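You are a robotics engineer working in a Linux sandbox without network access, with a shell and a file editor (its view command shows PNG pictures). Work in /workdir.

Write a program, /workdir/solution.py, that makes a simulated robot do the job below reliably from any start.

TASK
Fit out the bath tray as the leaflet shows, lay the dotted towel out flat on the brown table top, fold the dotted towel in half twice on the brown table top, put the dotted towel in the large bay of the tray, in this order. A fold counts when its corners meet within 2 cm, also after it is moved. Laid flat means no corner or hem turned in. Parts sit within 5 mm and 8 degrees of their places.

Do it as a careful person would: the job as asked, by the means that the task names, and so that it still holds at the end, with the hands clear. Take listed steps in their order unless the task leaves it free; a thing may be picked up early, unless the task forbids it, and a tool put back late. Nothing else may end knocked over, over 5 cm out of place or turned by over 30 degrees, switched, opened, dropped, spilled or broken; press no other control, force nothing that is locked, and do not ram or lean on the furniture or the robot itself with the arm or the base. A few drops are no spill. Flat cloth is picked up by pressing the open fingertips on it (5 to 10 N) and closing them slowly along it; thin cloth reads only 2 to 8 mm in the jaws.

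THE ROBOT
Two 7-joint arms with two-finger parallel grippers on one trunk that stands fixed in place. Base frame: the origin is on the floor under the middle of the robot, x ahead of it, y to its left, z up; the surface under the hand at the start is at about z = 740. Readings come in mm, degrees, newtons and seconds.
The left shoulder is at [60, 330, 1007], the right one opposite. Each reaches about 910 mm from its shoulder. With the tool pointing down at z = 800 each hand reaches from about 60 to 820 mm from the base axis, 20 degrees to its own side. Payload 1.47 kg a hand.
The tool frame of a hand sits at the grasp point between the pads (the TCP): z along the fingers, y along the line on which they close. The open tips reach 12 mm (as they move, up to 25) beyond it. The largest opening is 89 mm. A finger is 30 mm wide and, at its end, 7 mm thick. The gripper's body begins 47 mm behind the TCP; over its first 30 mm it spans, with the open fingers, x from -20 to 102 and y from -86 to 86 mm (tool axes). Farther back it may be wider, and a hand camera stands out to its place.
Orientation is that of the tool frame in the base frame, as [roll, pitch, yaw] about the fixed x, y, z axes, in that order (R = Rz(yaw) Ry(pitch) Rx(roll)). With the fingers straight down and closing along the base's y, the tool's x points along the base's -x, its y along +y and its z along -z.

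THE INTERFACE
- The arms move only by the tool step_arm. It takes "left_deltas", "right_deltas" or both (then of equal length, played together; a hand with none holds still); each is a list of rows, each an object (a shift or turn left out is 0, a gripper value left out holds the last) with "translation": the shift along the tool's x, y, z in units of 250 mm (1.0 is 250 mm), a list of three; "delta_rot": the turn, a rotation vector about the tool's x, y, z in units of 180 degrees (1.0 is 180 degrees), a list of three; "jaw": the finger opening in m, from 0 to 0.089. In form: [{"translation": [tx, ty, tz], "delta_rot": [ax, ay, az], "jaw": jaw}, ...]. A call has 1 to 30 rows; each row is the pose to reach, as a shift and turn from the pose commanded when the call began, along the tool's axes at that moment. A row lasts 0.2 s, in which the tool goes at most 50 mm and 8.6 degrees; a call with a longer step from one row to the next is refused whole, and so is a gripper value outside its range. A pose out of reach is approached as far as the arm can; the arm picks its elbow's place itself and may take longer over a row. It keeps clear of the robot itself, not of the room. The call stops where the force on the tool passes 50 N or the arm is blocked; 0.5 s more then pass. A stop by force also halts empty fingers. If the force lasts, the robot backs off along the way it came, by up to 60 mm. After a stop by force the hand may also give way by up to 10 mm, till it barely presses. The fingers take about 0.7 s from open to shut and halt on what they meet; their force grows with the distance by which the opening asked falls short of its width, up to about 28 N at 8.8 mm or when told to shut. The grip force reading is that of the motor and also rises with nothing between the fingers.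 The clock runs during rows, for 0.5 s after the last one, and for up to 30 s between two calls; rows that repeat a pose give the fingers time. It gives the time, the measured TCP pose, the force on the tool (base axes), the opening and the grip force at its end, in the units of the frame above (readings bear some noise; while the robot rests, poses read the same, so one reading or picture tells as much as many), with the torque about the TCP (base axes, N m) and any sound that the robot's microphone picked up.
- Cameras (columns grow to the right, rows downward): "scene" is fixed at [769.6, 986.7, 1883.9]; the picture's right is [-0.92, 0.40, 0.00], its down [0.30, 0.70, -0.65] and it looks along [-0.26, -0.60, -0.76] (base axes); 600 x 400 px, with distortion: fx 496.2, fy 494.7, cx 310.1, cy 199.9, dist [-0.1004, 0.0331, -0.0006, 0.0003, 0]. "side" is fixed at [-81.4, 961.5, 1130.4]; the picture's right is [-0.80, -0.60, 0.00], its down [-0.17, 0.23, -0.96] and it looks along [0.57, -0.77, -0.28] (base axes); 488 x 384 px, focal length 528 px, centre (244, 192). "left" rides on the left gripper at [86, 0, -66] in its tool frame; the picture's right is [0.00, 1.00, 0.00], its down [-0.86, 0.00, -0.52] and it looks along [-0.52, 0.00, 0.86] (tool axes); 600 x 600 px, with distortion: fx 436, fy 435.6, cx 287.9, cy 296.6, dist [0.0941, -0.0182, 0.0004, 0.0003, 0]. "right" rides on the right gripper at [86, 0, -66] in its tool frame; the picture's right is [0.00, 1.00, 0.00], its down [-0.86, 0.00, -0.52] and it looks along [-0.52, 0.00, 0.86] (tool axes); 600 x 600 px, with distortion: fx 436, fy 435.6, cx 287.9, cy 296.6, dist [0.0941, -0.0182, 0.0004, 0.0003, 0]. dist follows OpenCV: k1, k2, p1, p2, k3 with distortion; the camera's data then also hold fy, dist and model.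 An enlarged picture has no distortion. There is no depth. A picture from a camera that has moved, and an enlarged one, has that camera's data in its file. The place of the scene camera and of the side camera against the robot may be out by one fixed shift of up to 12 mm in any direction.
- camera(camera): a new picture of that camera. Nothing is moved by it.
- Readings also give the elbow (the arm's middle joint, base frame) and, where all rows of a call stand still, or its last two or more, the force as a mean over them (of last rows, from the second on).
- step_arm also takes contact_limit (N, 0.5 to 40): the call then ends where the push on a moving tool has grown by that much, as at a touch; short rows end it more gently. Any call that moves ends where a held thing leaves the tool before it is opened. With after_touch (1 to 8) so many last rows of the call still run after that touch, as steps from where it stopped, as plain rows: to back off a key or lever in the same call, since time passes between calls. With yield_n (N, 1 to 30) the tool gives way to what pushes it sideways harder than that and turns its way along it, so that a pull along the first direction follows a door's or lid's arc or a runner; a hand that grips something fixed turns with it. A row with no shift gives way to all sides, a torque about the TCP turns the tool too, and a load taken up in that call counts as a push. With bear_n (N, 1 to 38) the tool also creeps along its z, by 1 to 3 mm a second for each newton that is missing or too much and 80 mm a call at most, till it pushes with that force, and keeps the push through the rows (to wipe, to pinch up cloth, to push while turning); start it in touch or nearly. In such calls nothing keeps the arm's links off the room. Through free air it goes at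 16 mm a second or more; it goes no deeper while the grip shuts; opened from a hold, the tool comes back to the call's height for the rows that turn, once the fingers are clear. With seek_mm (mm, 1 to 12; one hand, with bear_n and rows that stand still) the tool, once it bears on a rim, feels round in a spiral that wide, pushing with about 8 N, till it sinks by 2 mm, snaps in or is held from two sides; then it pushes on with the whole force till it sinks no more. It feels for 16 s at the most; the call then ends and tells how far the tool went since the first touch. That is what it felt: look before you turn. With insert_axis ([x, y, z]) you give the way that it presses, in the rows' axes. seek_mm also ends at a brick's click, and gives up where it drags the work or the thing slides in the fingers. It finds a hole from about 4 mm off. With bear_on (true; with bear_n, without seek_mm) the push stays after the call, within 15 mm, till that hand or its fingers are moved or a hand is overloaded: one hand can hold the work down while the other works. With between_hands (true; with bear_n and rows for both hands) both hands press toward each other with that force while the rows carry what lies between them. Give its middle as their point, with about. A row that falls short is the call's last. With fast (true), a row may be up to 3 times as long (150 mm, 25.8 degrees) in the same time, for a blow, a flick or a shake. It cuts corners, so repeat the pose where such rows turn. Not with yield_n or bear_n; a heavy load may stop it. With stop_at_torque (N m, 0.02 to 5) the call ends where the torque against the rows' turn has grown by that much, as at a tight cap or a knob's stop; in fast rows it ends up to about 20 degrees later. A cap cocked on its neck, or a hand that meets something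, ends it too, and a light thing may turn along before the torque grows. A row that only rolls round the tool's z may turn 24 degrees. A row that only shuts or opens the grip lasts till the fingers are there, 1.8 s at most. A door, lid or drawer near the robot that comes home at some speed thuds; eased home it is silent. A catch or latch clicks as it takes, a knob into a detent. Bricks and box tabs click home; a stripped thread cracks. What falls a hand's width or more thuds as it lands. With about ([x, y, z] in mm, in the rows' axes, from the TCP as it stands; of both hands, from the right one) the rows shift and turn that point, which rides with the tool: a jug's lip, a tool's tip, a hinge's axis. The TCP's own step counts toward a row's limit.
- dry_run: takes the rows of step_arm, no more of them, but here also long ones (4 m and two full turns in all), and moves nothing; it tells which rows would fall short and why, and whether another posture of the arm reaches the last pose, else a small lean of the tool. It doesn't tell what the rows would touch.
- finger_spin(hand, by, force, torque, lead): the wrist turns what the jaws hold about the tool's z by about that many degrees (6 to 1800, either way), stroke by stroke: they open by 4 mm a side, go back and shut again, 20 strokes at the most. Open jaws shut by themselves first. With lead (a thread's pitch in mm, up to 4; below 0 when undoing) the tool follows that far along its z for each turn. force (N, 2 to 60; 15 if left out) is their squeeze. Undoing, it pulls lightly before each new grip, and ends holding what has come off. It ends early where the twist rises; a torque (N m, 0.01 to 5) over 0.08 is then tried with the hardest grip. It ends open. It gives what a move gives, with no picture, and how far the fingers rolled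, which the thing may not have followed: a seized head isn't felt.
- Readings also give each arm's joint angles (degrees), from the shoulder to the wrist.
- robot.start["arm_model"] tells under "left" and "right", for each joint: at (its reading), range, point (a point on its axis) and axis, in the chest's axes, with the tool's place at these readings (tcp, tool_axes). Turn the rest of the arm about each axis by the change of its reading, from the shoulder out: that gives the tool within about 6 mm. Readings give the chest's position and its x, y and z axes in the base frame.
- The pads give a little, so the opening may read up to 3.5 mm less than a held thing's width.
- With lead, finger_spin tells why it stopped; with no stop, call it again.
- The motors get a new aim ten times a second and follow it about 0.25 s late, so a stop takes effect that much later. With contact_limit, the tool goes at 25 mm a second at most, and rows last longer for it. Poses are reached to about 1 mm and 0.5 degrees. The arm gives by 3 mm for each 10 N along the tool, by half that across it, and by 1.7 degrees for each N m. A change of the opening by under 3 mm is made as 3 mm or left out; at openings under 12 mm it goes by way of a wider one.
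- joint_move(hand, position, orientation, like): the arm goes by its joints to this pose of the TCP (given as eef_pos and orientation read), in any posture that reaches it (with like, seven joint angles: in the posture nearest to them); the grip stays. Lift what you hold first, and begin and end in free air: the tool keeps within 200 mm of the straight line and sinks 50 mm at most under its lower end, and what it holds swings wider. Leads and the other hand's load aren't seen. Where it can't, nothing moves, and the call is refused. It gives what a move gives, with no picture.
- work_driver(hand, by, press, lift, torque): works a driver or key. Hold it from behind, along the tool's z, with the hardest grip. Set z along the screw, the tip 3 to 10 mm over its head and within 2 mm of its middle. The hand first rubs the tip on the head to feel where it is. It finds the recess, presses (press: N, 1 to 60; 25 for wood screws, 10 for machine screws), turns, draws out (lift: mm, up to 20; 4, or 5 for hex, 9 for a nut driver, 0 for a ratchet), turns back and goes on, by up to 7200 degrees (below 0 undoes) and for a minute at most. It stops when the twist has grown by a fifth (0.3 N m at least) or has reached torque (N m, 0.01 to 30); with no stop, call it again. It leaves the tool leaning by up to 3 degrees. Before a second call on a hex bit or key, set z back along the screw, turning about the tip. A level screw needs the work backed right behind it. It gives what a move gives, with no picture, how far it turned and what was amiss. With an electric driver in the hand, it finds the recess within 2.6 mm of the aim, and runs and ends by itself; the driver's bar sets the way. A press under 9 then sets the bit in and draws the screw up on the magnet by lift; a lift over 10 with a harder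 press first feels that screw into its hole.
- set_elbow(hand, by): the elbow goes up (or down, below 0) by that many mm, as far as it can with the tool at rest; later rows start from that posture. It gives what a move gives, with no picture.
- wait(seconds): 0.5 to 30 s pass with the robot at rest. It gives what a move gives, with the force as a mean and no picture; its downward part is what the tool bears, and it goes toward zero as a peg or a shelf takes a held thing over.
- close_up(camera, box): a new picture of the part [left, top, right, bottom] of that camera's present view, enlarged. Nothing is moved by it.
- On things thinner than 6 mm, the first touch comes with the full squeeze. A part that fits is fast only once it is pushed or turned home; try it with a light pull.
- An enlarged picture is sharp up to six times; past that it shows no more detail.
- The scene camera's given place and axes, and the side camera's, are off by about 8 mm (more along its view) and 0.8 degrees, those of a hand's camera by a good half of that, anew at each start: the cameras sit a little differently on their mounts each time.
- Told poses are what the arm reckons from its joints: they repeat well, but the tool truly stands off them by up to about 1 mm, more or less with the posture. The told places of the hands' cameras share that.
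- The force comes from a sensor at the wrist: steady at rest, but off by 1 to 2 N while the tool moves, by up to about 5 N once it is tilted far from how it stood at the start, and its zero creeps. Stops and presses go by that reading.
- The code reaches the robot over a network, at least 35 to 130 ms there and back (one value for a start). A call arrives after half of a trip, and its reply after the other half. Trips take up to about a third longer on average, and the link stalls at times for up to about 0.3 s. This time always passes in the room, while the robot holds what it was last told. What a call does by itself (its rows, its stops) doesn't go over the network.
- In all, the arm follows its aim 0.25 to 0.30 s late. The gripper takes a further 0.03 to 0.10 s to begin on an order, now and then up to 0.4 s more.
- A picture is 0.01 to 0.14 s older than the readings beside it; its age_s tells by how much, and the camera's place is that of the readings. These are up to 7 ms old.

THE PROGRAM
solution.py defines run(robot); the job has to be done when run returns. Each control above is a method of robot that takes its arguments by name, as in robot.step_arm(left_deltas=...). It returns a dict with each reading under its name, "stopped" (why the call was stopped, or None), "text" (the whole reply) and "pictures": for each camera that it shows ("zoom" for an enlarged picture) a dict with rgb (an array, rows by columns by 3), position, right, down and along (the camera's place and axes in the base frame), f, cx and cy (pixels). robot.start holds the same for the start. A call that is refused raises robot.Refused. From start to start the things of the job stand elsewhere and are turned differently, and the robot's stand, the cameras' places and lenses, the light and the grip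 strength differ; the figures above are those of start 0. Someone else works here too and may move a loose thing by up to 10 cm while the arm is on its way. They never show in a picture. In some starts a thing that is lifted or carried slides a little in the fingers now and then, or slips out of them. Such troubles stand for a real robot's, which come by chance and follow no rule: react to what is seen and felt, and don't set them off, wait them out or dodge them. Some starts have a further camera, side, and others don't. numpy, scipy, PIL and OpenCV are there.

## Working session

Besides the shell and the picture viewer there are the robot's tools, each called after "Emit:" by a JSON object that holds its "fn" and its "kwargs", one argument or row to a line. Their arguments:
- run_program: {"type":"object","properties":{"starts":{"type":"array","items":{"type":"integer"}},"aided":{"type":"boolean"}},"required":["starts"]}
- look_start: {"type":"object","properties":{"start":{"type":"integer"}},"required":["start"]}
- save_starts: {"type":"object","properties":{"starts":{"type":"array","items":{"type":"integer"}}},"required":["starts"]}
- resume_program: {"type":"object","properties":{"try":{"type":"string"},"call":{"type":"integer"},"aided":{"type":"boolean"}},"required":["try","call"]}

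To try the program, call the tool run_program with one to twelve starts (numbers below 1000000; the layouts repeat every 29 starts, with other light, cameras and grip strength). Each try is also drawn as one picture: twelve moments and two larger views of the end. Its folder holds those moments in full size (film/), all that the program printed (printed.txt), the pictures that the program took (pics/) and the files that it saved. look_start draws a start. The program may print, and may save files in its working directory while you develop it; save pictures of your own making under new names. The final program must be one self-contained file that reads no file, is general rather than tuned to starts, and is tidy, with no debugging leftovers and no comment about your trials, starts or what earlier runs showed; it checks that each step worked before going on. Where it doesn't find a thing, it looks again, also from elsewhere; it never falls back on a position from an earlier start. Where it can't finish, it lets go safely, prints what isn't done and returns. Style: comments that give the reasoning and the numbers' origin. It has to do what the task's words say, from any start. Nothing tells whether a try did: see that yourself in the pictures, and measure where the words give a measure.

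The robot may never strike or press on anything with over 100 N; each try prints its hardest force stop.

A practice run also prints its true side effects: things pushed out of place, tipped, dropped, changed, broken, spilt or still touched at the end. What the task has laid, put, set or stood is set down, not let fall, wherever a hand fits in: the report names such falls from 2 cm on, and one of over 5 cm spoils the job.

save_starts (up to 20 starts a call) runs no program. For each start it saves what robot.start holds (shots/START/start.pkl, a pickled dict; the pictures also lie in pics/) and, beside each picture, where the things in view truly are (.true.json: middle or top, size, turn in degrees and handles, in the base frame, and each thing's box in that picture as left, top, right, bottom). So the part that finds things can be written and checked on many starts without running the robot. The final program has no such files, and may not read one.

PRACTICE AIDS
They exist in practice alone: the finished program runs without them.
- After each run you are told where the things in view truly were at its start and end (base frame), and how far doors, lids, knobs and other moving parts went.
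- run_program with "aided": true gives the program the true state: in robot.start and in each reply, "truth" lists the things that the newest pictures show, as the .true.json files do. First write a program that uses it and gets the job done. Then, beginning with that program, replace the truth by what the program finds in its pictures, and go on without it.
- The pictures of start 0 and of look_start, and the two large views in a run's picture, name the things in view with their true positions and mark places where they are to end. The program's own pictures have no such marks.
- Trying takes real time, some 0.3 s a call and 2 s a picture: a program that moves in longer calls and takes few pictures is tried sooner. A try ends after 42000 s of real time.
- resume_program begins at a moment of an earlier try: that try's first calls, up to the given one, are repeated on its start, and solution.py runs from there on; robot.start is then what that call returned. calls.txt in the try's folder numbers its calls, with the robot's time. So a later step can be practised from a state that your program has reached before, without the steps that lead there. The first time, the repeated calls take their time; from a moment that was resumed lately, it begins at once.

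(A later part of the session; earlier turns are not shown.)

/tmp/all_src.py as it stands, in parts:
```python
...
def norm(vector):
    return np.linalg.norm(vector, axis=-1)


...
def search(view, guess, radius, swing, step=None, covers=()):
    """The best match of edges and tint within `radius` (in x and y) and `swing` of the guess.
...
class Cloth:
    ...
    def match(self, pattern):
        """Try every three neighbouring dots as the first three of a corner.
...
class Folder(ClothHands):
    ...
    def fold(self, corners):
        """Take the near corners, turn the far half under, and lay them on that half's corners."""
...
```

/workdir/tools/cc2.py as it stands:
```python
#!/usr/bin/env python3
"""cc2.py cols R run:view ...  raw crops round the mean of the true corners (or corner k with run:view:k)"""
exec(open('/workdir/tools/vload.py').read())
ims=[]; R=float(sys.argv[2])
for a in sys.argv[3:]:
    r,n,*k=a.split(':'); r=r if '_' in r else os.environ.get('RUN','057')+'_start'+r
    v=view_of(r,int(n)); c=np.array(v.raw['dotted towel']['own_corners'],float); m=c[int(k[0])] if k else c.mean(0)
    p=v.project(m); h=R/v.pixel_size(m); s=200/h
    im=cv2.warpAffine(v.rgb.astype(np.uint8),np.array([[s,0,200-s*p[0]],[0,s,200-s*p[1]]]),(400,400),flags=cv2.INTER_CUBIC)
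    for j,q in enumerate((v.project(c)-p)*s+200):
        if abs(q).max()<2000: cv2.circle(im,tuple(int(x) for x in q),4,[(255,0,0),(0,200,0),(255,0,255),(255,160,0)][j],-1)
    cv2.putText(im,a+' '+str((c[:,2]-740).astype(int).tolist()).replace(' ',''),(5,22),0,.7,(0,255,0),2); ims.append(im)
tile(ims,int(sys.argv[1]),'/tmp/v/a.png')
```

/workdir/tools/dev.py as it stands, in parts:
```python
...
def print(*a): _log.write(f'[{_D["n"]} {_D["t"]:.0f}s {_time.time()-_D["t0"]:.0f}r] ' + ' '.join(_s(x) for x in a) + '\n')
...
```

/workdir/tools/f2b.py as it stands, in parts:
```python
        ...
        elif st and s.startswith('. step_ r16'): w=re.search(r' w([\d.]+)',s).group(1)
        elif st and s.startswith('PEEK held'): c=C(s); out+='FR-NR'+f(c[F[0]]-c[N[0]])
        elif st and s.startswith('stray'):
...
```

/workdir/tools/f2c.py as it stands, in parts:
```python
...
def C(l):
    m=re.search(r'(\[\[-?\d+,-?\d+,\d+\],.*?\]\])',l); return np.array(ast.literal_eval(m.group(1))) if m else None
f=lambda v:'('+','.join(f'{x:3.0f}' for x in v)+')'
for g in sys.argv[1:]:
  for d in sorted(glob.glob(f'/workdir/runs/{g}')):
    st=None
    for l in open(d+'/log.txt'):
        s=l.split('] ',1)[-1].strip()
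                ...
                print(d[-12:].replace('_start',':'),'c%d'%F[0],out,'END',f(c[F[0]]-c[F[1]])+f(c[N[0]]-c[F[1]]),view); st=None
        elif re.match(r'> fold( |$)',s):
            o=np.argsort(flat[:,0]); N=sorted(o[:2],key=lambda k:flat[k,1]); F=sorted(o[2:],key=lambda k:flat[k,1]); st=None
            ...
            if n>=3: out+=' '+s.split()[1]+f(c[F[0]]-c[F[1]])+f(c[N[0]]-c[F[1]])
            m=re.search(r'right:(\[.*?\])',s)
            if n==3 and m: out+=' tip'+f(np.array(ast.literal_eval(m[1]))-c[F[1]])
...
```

```bash
cd /workdir; cat > tools/nl.py <<'E'
#!/usr/bin/env python3
"""nl.py glob..: per fold 1: flat state of each corner (z, inward offset from frame, missing), held distance, strip offsets in turn"""
import sys,re,ast,glob,numpy as np
def C(l):
    m=re.search(r'(\[\[-?\d+,-?\d+,\d+\],.*?\]\])',l); return np.array(ast.literal_eval(m.group(1))) if m else None
f=lambda v:'('+','.join(f'{x:3.0f}' for x in v)+')'
for g in sys.argv[1:]:
  for d in sorted(glob.glob(f'/workdir/runs/{g}')):
    st=None
    for l in open(d+'/log.txt'):
        s=l.split('] ',1)[-1].strip()
        if s.startswith('TOP') and C(s) is not None:
            c=C(s); fr=np.array(ast.literal_eval(re.search(r'frame (\S+)',s)[1])); bl=ast.literal_eval(re.search(r'blunt (\S+)',s)[1])
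            if st=='strip': R+=f(c[K[0]]-c[K[2]]); L+=f(c[K[1]]-c[K[3]])
        elif re.match(r'> fold( |$)',s):
            K=[np.linalg.norm(c[:,:2]-p,axis=1).argmin() for p in fr]; st='fold'; R=L=''
            out=d[-12:].replace('_start',':')+' '+' '.join(f'{n}c{k}:z{c[k,2]-741:2d} m{b}' for n,k,b in zip(('NR','NL','FR','FL'),K,bl))
        elif st=='fold' and s.startswith('PEEK held'):
            t=[np.array(ast.literal_eval(re.search(h+r':(\[.*?\])',s)[1])) for h in('right','left')]; out+=' held %2.0f %2.0f'%tuple(np.linalg.norm(C(s)[K[i]]-t[i]) for i in (0,1)); st='strip'
        elif st=='strip' and re.match(r'> (take_by|unfold|recover)',s): print(out,'R',R[-13:],'L',L[:13],L[-13:] if len(L)>13 else ''); st=None
E
python3 tools/nl.py '057_*' '058_*' '055_*'
```

```text
057:353 NRc2:z 3 m1 NLc1:z 0 m0 FRc3:z 7 m7 FLc0:z 0 m2 held 34 28 R ( -3, -4,  3) L ( -2,  2,  1) 
057:357 NRc0:z 0 m0 NLc3:z 7 m9 FRc1:z 3 m5 FLc2:z 2 m2 held 34 10 R ( -9, -1,  1) L ( 11, -9, 14) (  5, -3,  8)
057:358 NRc0:z 0 m0 NLc3:z 6 m2 FRc1:z13 m3 FLc2:z 5 m6 held 17 17 R (  5, 26,  4) L (  2, -5, 12) (  2, -5, 12)
057:364 NRc3:z 2 m0 NLc0:z 0 m1 FRc2:z23 m1 FLc1:z 6 m2 held 16 26 R ( 20, 17, -1) L (  4,  2, 13) (  4,  2, 13)
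057:364 NRc3:z 0 m0 NLc0:z-4 m2 FRc2:z15 m1 FLc1:z 7 m1 held 15 29 R ( 13,  6,  2) L (  0,  3,  1) 
057:369 NRc0:z 0 m0 NLc3:z 3 m4 FRc1:z16 m5 FLc2:z 2 m4 held 14 26 R ( -2,  4,  1) L ( -2,  1,  1) 
057:370 NRc2:z 3 m1 NLc1:z 0 m1 FRc3:z 6 m7 FLc0:z 0 m5 held 33 27 R ( -4, -3,  3) L ( -7, -4,  3) 
057:375 NRc0:z 0 m1 NLc3:z10 m1 FRc1:z 0 m7 FLc2:z 4 m6 held 34 11 R ( -5, -3,  3) L (  7, -8, 12) (  3, -5,  5)
057:377 NRc0:z 0 m1 NLc3:z 0 m4 FRc1:z 5 m6 FLc2:z 9 m3 held 34 27 R ( -6, -3,  3) L ( -1,  5,  0) 
057:380 NRc0:z 0 m1 NLc3:z 6 m6 FRc1:z10 m7 FLc2:z 5 m3 held 30 22 R ( -3, -1,  6) L ( -1, -5,  7) 
057:384 NRc0:z 0 m1 NLc3:z 0 m1 FRc1:z 0 m3 FLc2:z 2 m1 held 35 22 R ( -2, -2,  3) L (  4,  3,  0) 
057:391 NRc0:z 0 m0 NLc3:z 7 m5 FRc1:z 6 m5 FLc2:z 4 m5 held 33  8 R ( -5, -2,  8) L (  7,-10, 13) (  3, -5,  4)
058:407 NRc2:z 1 m0 NLc1:z 0 m1 FRc3:z 8 m6 FLc0:z 4 m4 held 32 25 R ( -1, -5,  3) L ( -4,  1,  4) 
058:409 NRc2:z 6 m1 NLc1:z 0 m0 FRc3:z12 m6 FLc0:z 3 m2 held 35 30 R (-15,  7, 13) L (  0,  6,  1) 
058:409 NRc3:z 6 m4 NLc0:z 0 m3 FRc2:z 0 m1 FLc1:z 9 m1 held 24 26 R ( -1, 25,  0) L ( -2,  1,  1) ( -2,  1,  1)
058:418 NRc2:z 7 m1 NLc1:z 0 m4 FRc3:z10 m2 FLc0:z 3 m6 held 32 35 R ( -7,  3,  4) L ( -5,  5,  2) 
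058:419 NRc0:z 3 m2 NLc3:z 8 m4 FRc1:z 3 m4 FLc2:z 3 m2 held 36 10 R ( -4,  3,  2) L ( 14, -4, 13) ( 15, -4, 11)
058:423 NRc0:z 0 m1 NLc3:z13 m4 FRc1:z 4 m7 FLc2:z 0 m4 held 35 24 R ( -4, -5,  2) L ( -1,  3, 10) 
058:424 NRc0:z 0 m1 NLc3:z 8 m5 FRc1:z12 m3 FLc2:z 5 m1 held 30  8 R ( -2,  3, -2) L ( 32, -6, 12) ( 29, -2,  2)
058:424 NRc0:z 0 m3 NLc3:z20 m7 FRc1:z11 m4 FLc2:z 6 m3 held 32 20 R ( -1,  2,  0) L (  2,  0,  9) 
058:425 NRc1:z 0 m4 NLc2:z 6 m1 FRc0:z 1 m5 FLc3:z 5 m4 held 29 36 R ( -5,  3,  0) L ( -4,  9,  8) 
058:426 NRc0:z 7 m1 NLc3:z13 m4 FRc1:z10 m6 FLc2:z 0 m7 held 33 14 R ( -3,  0, 12) L (  2, -3, 15) 
058:426 NRc1:z 7 m8 NLc2:z-10 m6 FRc0:z 0 m3 FLc3:z 5 m1 held 27 28 R (  1,  6,  2) L ( -1,  2,  4) 
058:430 NRc0:z 5 m1 NLc3:z 7 m6 FRc1:z 1 m6 FLc2:z 0 m5 held 33 25 R (  0,  1,  4) L (  2,  6,  8) 
058:432 NRc2:z 6 m1 NLc1:z 0 m3 FRc3:z 0 m2 FLc0:z 3 m2 held 33 24 R ( -1,  4,  3) L ( -1,  4,  1) 
058:434 NRc0:z 0 m2 NLc3:z15 m2 FRc1:z 7 m4 FLc2:z 0 m2 held 35 12 R ( -4,  4,  0) L (  9, -7, 12) (  2, -1, 14)
055:322 NRc2:z 2 m1 NLc1:z 5 m6 FRc3:z22 m6 FLc0:z 0 m5 held 33 28 R (-18, 10,  0) L ( -1,  7,  7) 
055:323 NRc0:z 5 m2 NLc3:z 8 m4 FRc1:z 6 m7 FLc2:z 2 m2 held 35  9 R ( -7,  1,  6) L ( 10, -6, 15) (  3, -1,  8)
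055:324 NRc2:z 3 m1 NLc1:z 0 m2 FRc3:z 6 m6 FLc0:z 6 m1 held 33 31 R (  0,  0,  2) L ( -1,  6,  3) 
055:325 NRc2:z 0 m3 NLc1:z 2 m6 FRc3:z 6 m2 FLc0:z 0 m3 held 32 31 R (-22, 11, -6) L (  6, 10,  6) (  6, 10,  6)
055:326 NRc2:z 3 m0 NLc1:z 0 m2 FRc3:z 8 m6 FLc0:z 2 m3 held 35 28 R (-15,  7, -1) L ( -3,  8,  2) 
055:327 NRc1:z-10 m12 NLc2:z-9 m4 FRc0:z 0 m1 FLc3:z 2 m0 held 32 31 R (-10,  8,  1) L (  0,  3,  2) 
055:329 NRc0:z 0 m1 NLc3:z 2 m5 FRc1:z11 m3 FLc2:z 0 m5 held 33  8 R (-15,  8,  8) L ( 10, -6, 15) (  3,  2,  8)
055:330 NRc0:z 0 m1 NLc3:z 5 m7 FRc1:z14 m1 FLc2:z 0 m4 held 35 29 R (-17,  3,  0) L (  0,  6,  7) 
055:330 NRc3:z 6 m5 NLc0:z 9 m2 FRc2:z 2 m4 FLc1:z 0 m4 held 26 28 R (  3,  8,  1) L ( -5, -5,  3) ( -5, -5,  3)
055:334 NRc0:z 0 m1 NLc3:z13 m1 FRc1:z 0 m7 FLc2:z 0 m4 held 35  8 R (  2,  5,  2) L ( 16,  1, 11) ( 17,  1, 11)
055:335 NRc3:z 7 m5 NLc0:z 1 m1 FRc2:z20 m1 FLc1:z 2 m1 held 33 26 R ( -4,  9,  6) L (  3,  4,  5) 
055:335 NRc2:z 4 m1 NLc1:z 2 m2 FRc3:z 7 m4 FLc0:z 0 m5 held 34 27 R ( -4,  1,  6) L (  0,  7,  2) 
```

```bash
cd /workdir; for r in 058_start419 055_start334 058_start424 058_start409 057_start391; do echo == $r; grep -E "> take_by_faces|PEEK (held|laid|let)|  side |stray|Trying" runs/$r/log.txt | cut -c1-210 | grep -A8 -m1 take_by | cut -d']' -f2-; done
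```

```text
== 058_start419
 > take_by_faces [<pt 442,-76 a47 s1.00 f1.0>,<pt 426,332 a-43 s1.00 f1.0>] [right:S[<pt 371,-56 a0 s1.00 f1.0>,-1] l45 b18,left:S[<pt 371,322 a-45 s1.00 f1.0>,-1] l45 b15]
   side [371.1,-78.0] [0.0,-1.6] [[372,-77,725],[683,-75,744],[692,332,744],[372,327,744]]
   side [371.1,332.9] [0.0,0.6] [[372,-77,725],[683,-75,744],[692,332,744],[372,327,744]]
 PEEK held [[369,-71,766],[679,-78,744],[691,332,744],[382,317,749]] {right:[390,-58,740],left:[383,313,740]}
   stray [20.6,-10.0] mate [435.7,-74.3] [[528,-58,870],[440,-74,747],[419,334,741],[526,329,862]]
   stray [5.0,-4.0] mate [420.1,339.7] [[528,-57,870],[440,-74,747],[419,334,741],[526,329,862]]
 PEEK laid [[438,-67,777],[440,-74,747],[418,333,741],[432,324,760]] {right:[459,-54,750],left:[433,319,750]}
 PEEK let [[435,-71,750],[439,-74,748],[418,333,741],[432,329,754]] {}
 > take_by_faces [<pt 439,-76 a45 s1.00 f1.0>] [right:S[<pt 370,-76 a90 s1.00 f1.0>,-1] l45 b24] 743.8
== 055_start334
 > take_by_faces [<pt 381,-19 a47 s1.00 f1.0>,<pt 362,394 a-43 s1.00 f1.0>] [right:S[<pt 322,3 a0 s1.00 f1.0>,-1] l45 b18,left:S[<pt 322,385 a-45 s1.00 f1.0>,-1] l45 b15]
   side [322.2,-14.9] [0.0,2.6] [[321,-15,727],[641,-17,741],[644,387,741],[322,391,752]]
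   side [322.2,396.0] [0.0,0.6] [[321,-15,727],[641,-17,741],[644,387,741],[322,391,752]]
 PEEK held [[320,-9,766],[638,-19,741],[644,387,741],[334,379,747]] {right:[340,6,741],left:[333,375,740]}
   stray [18.8,-17.2] mate [385.0,-12.2] [[479,10,870],[386,-11,741],[367,392,741],[477,398,857]]
   stray [3.2,-13.3] mate [369.4,399.7] [[480,10,870],[386,-11,741],[367,392,741],[477,398,857]]
 PEEK laid [[389,-2,777],[385,-12,741],[368,392,741],[384,389,759]] {right:[409,12,751],left:[382,384,751]}
 PEEK let [[387,-7,743],[385,-12,741],[368,392,741],[384,393,752]] {}
 > take_by_faces [<pt 388,-14 a45 s1.00 f1.0>] [right:S[<pt 321,-14 a90 s1.00 f1.0>,-1] l45 b24] 743.8
== 058_start424
 > take_by_faces [<pt 402,-94 a37 s1.00 f1.0>,<pt 451,316 a-53 s1.00 f1.0>] [right:S[<pt 322,1 a0 s1.00 f1.0>,-1] l45 b18,left:[<pt 451,316 a-53 s1.00 f1.0>,-1] 46]
   side [322.1,-24.9] [0.0,-6.1] [[320,-5,725],[599,-131,753],[767,239,746],[462,324,748]]
 PEEK held [[322,-5,766],[599,-131,753],[764,240,746],[488,283,770]] {right:[341,-4,743],left:[488,283,762]}
   stray [-13.0,9.2] mate [353.1,12.8] [[478,22,866],[358,19,752],[369,424,741],[480,387,856]]
   stray [41.0,12.8] mate [407.1,424.4] [[478,22,866],[358,19,752],[369,424,741],[480,387,856]]
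 PEEK laid [[357,31,774],[356,18,750],[371,424,741],[427,401,761]] {right:[377,33,751],left:[431,396,750]}
 PEEK let [[353,22,750],[355,19,752],[371,424,741],[403,418,753]] {}
 > take_by_faces [<pt 409,-51 a48 s1.00 f1.0>,<pt 385,362 a-42 s1.00 f1.0>] [right:S[<pt 322,0 a0 s1.00 f1.0>,-1] l45 b18,left:S[<pt 322,385 a-45 s1.00 f1.0>,-1] l45 b15]
   side [322.1,-17.7] [0.0,1.9] [[323,-14,729],[633,-11,752],[643,391,747],[328,381,759]]
== 058_start409
 > take_by_faces [<pt 378,-11 a49 s1.00 f1.0>,<pt 347,396 a-41 s1.00 f1.0>] [right:S[<pt 322,15 a0 s1.00 f1.0>,-1] l45 b18,left:S[<pt 322,393 a-45 s1.00 f1.0>,-1] l45 b15]
   side [322.1,0.2] [0.0,5.5] [[643,407,744],[327,406,728],[317,-1,741],[629,7,753]]
   side [322.1,406.8] [0.0,4.1] [[643,407,744],[327,406,728],[317,-1,741],[629,7,753]]
 PEEK held [[642,407,744],[325,403,764],[322,5,766],[626,5,753]] {right:[341,20,741],left:[333,386,740]}
   stray [24.2,20.6] mate [390.3,35.3] [[397,432,741],[480,422,875],[479,19,868],[395,33,741]]
   stray [30.2,12.2] mate [396.3,434.9] [[397,432,741],[480,422,875],[479,19,868],[395,33,741]]
 PEEK laid [[396,433,741],[401,432,776],[395,39,774],[398,32,741]] {right:[415,55,750],left:[410,414,751]}
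 PEEK let [[396,433,741],[396,439,742],[381,34,754],[396,27,741]] {}
 > take_by_faces [<pt 381,26 a45 s1.00 f1.0>] [right:S[<pt 321,26 a90 s1.00 f1.0>,-1] l45 b24] 743.8
== 057_start391
 > take_by_faces [<pt 325,45 a45 s1.00 f1.0>,<pt 328,457 a-45 s1.00 f1.0>] [right:S[<pt 271,65 a0 s1.00 f1.0>,-1] l45 b18,left:S[<pt 271,447 a-45 s1.00 f1.0>,-1] l45 b15]
   side [270.8,43.8] [0.0,-0.9] [[268,46,729],[583,49,747],[585,454,744],[269,449,741]]
   side [270.8,455.2] [0.0,-1.4] [[268,46,729],[583,49,747],[585,454,744],[269,449,741]]
 PEEK held [[269,53,765],[578,46,747],[585,454,744],[281,438,748]] {right:[288,64,741],left:[282,435,741]}
   stray [24.2,-1.0] mate [339.0,52.6] [[429,63,870],[344,61,749],[341,466,741],[424,444,858]]
   stray [24.8,6.8] mate [339.6,468.4] [[429,63,870],[344,61,749],[341,466,741],[425,444,858]]
 PEEK laid [[343,62,775],[344,61,749],[341,466,741],[352,450,758]] {right:[363,72,750],left:[353,448,751]}
 PEEK let [[338,59,756],[343,61,748],[341,466,741],[348,456,754]] {}
 > take_by_faces [<pt 339,55 a45 s1.00 f1.0>] [right:S[<pt 270,55 a90 s1.00 f1.0>,-1] l45 b24] 743.8
```

```bash
cd /workdir; grep -E "TOP|PEEK let|> iron" -B1 runs/055_start334/log.txt | grep -oE "TOP view[0-9]+|look right view[0-9]+|> iron|PEEK let" | tr '\n' ' ' | cut -c1-600; echo; grep -E "TOP|askew|REFOLD|tops" runs/058_start425/log.txt | cut -c1-330 | sed -n 5,16p; python3 tools/cc2.py 4 45 058_start419:67:3 058_start419:75:3 058_start419:76:3 058_start419:85:3 058_start434:67:3 057_start391:70:3 057_start391:71:3 058_start425:78:0 2>&1 | tail -3
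```

```text
TOP view46 TOP view49 TOP view51 > iron > iron TOP view52 look right view59 PEEK let TOP view60 > iron TOP view61 > iron TOP view62 look right view68 PEEK let look right view70 PEEK let > iron TOP view71 TOP view72 TOP view76 

[277 602s 1333r] TOP view56 area 0.797 [[513,-96,747],[669,-44,747],[707,288,764],[446,301,749]] open 0.77 top 774.0  frame [[517,-95],[437,309],[737,-49],[716,345]] sides [225,281,412,395] blunt [3,12,2,10] tips [<C- 514,-99 a55 s1.00 f1.0>,<pt 715,334 a-140 s0.15 f1.0>,<pt 737,-56 a135 s0.13 f1.0>,<pt 447,302 a-37 s0.06 f1.0>]
[302 663s 1625r] TOP view59 area 1.018 [[735,-50,742],[416,-34,741],[428,372,747],[746,351,746]] open 0.99 top 749.0  frame [[416,-39],[432,374],[736,-56],[750,355]] sides [321,318,414,411] blunt [4,1,5,4] tips [<C+ 428,371 a-46 s1.00 f1.0>,<C+ 735,-52 a136 s0.99 f1.0>,<C- 747,353 a-136 s0.96 f1.0>,<C- 414,-39 a42 s0.86 f1.0>]
[331 725s 1856r]   tops [<C+ 435,372 a-46 s1.00 f1.0>,<C- 424,-40 a40 s0.87 f1.0>]
[331 725s 1856r] TOP view67 area 0.514 [[430,-39,741],[425,-36,741],[434,371,749],[438,362,741]] open 0.51 top 754.0  frame [[425,-41],[437,372],[586,-49],[593,365]] sides [161,156,413,414] blunt [5,1,1,1] tips [<C+ 435,372 a-46 s1.00 f1.0>,<C- 424,-40 a40 s0.87 f1.0>,<pt 587,-55 a129 s0.21 f1.0>,<pt 596,365 a-138 s0.18 f1.0>]
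[331 725s 1856r]   askew 8.6 [-1.0,1.1] 4.6 1.0
[331 725s 1857r]   askew 5.4 [-2.4,0.4] 1.0 -3.7
[366 802s 2223r]   tops [<C- 437,-126 a49 s0.80 f0.0>]
[366 802s 2223r] TOP view76 area 0.256 [[434,67,751],[436,73,753],[434,73,744],[437,67,741]] open 0.25 top 760.0  frame [[438,-131],[435,76],[596,-133],[593,69]] sides [158,159,207,202] blunt [0,1,1,2] tips [<pt 598,-132 a138 s0.19 f1.0>,<pt 595,71 a-137 s0.19 f1.0>,<pt 435,74 a-44 s0.18 f1.0>,<pt 437,-131 a44 s0.17 f1.0>]
[372 814s 2258r]   tops [<C- 428,59 a-21 s0.71 f0.6>,<C- 437,-127 a49 s0.80 f0.0>]
[372 814s 2258r] TOP view77 area 0.258 [[432,68,750],[437,75,752],[435,74,743],[438,68,741]] open 0.26 top 760.0  frame [[439,-133],[433,77],[596,-133],[595,66]] sides [157,162,210,200] blunt [0,4,0,2] tips [<pt 599,-132 a139 s0.19 f1.0>,<pt 597,69 a-137 s0.19 f1.0>,<pt 437,-132 a44 s0.17 f1.0>,<pt 437,74 a-48 s0.15 f1.0>]
[372 814s 2259r]   askew 22.4 [-5.3,-18.7] 4.5 5.3
[372 814s 2259r] REFOLD may_refold
```

View /tmp/v/a.png

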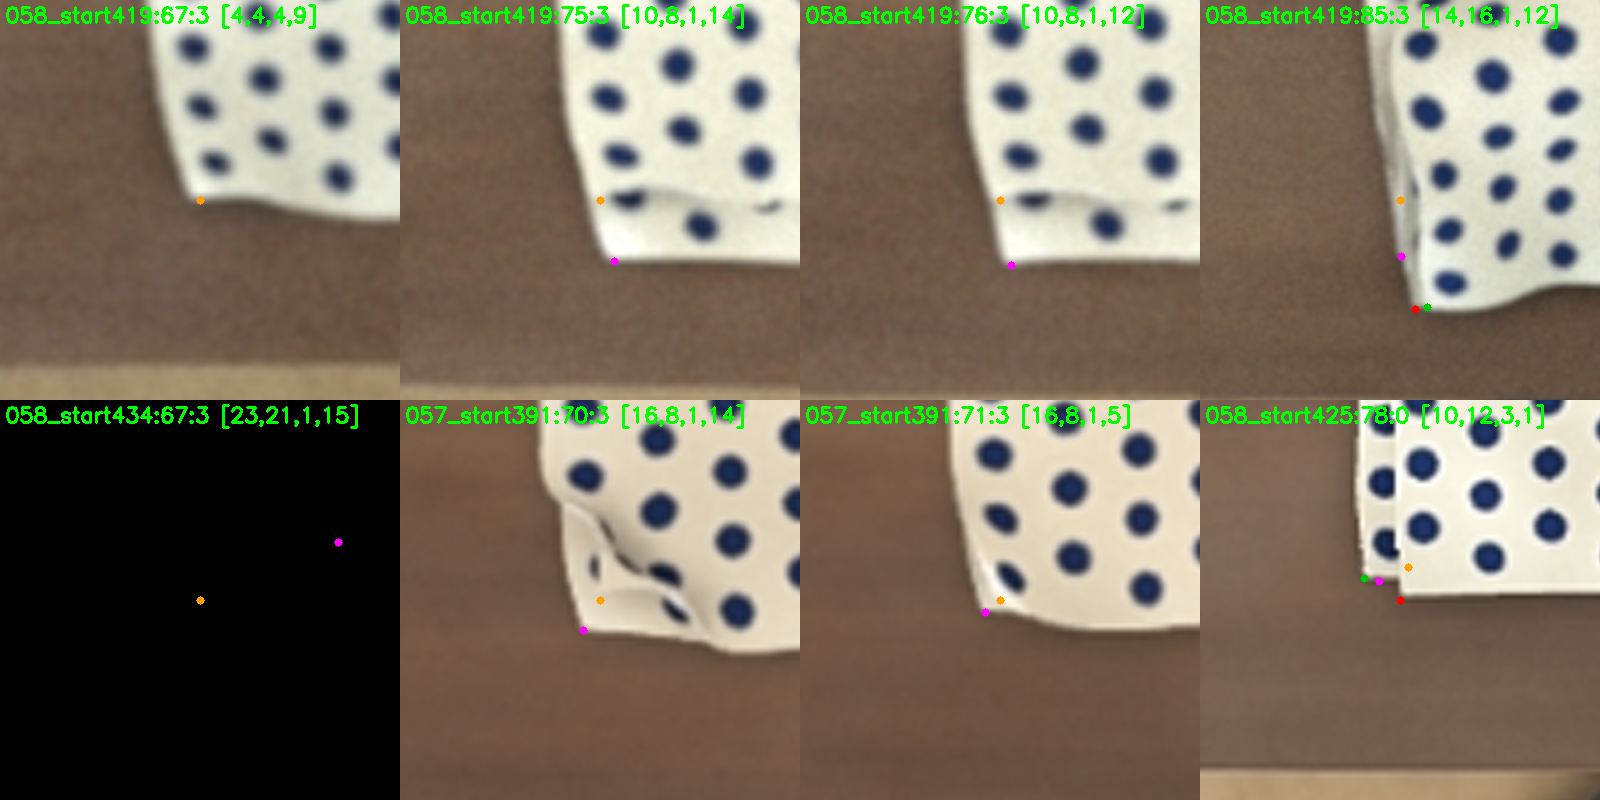

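```bash
cd /workdir; ls; wc -l src/*.py exp/*.py | tail -30; cat exp/b5.py
```

```text
__pycache__
exp
old
pics
runs
shots
solution.py
src
start0
tools
    21 exp/b3.py
    74 exp/b4.py
    33 exp/b5.py
    51 exp/e2.py
    39 exp/e3.py
    21 exp/elb.py
    39 exp/g1.py
    25 exp/k1.py
    13 exp/k2.py
    83 exp/lib0.py
    80 exp/lib1.py
    22 exp/p1.py
    27 exp/p2.py
    37 exp/quick.py
    74 exp/r.py
     9 exp/r1.py
    13 exp/r2.py
    32 exp/r3.py
    21 exp/r4.py
     7 exp/r5.py
     9 exp/r6.py
    11 exp/r7.py
    23 exp/r8.py
    59 exp/t1.py
     9 exp/t2.py
    78 exp/tlib.py
    25 exp/w1.py
    20 exp/w2.py
    19 exp/w3.py
  3883 total

LIMIT, PICS = 3300, 0
_inspect = Folder.inspect
def _gaps():
    c = np.array(true('dotted towel')['own_corners'], float); return 'gap', norm(c[:, None] - c).max(), 'xy', norm((c[:, None] - c)[..., :2]).max()
def inspect(self):
    r = _inspect(self)
    if true('dotted towel'): print('DONE' if r is None else 'NOTDONE', 'hems', self.by_hems, *_gaps())
    if r is None and not self.by_hems:
        top = self.cell.things[TRAY].world(BAY_FLOOR)[2] + 4 * LAYER
        c = np.array(true('dotted towel')['own_corners'], float); k = c[:, 2].argmax()
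        with contextlib.suppress(Trouble):
            self.slide({'right': Tip(c[k, :2], INWARDS[0])}, {'right': [(0, 0)]}, top, 10)
            self.overview(400, top); print('PATTED', *_gaps())
    return r
Folder.inspect = inspect
_gap = Folder.gap
def gap(self, cloth, corner, excess):
    r = _gap(self, cloth, corner, excess); print('  askew', r, cloth.top_corner(corner) - corner.place, corner.missing, excess); return r
Folder.gap = gap
_mr = Folder.may_refold
def may_refold(self):
    print('REFOLD', _who()[-2]); return _mr(self)
Folder.may_refold = may_refold
_fa = Folder.fold_again
def fold_again(self):
    r = _fa(self)
    if r == self.stow:
        print('> stow (before ironing)')
        frame = self.overview(340, TABLE + 4 * LAYER).frame()
        if misfit(frame, SHORT / 2, LONG / 2) < 30: self.iron({'left': frame[1]}, TABLE + 4 * LAYER)
    return r
Folder.fold_again = fold_again
```

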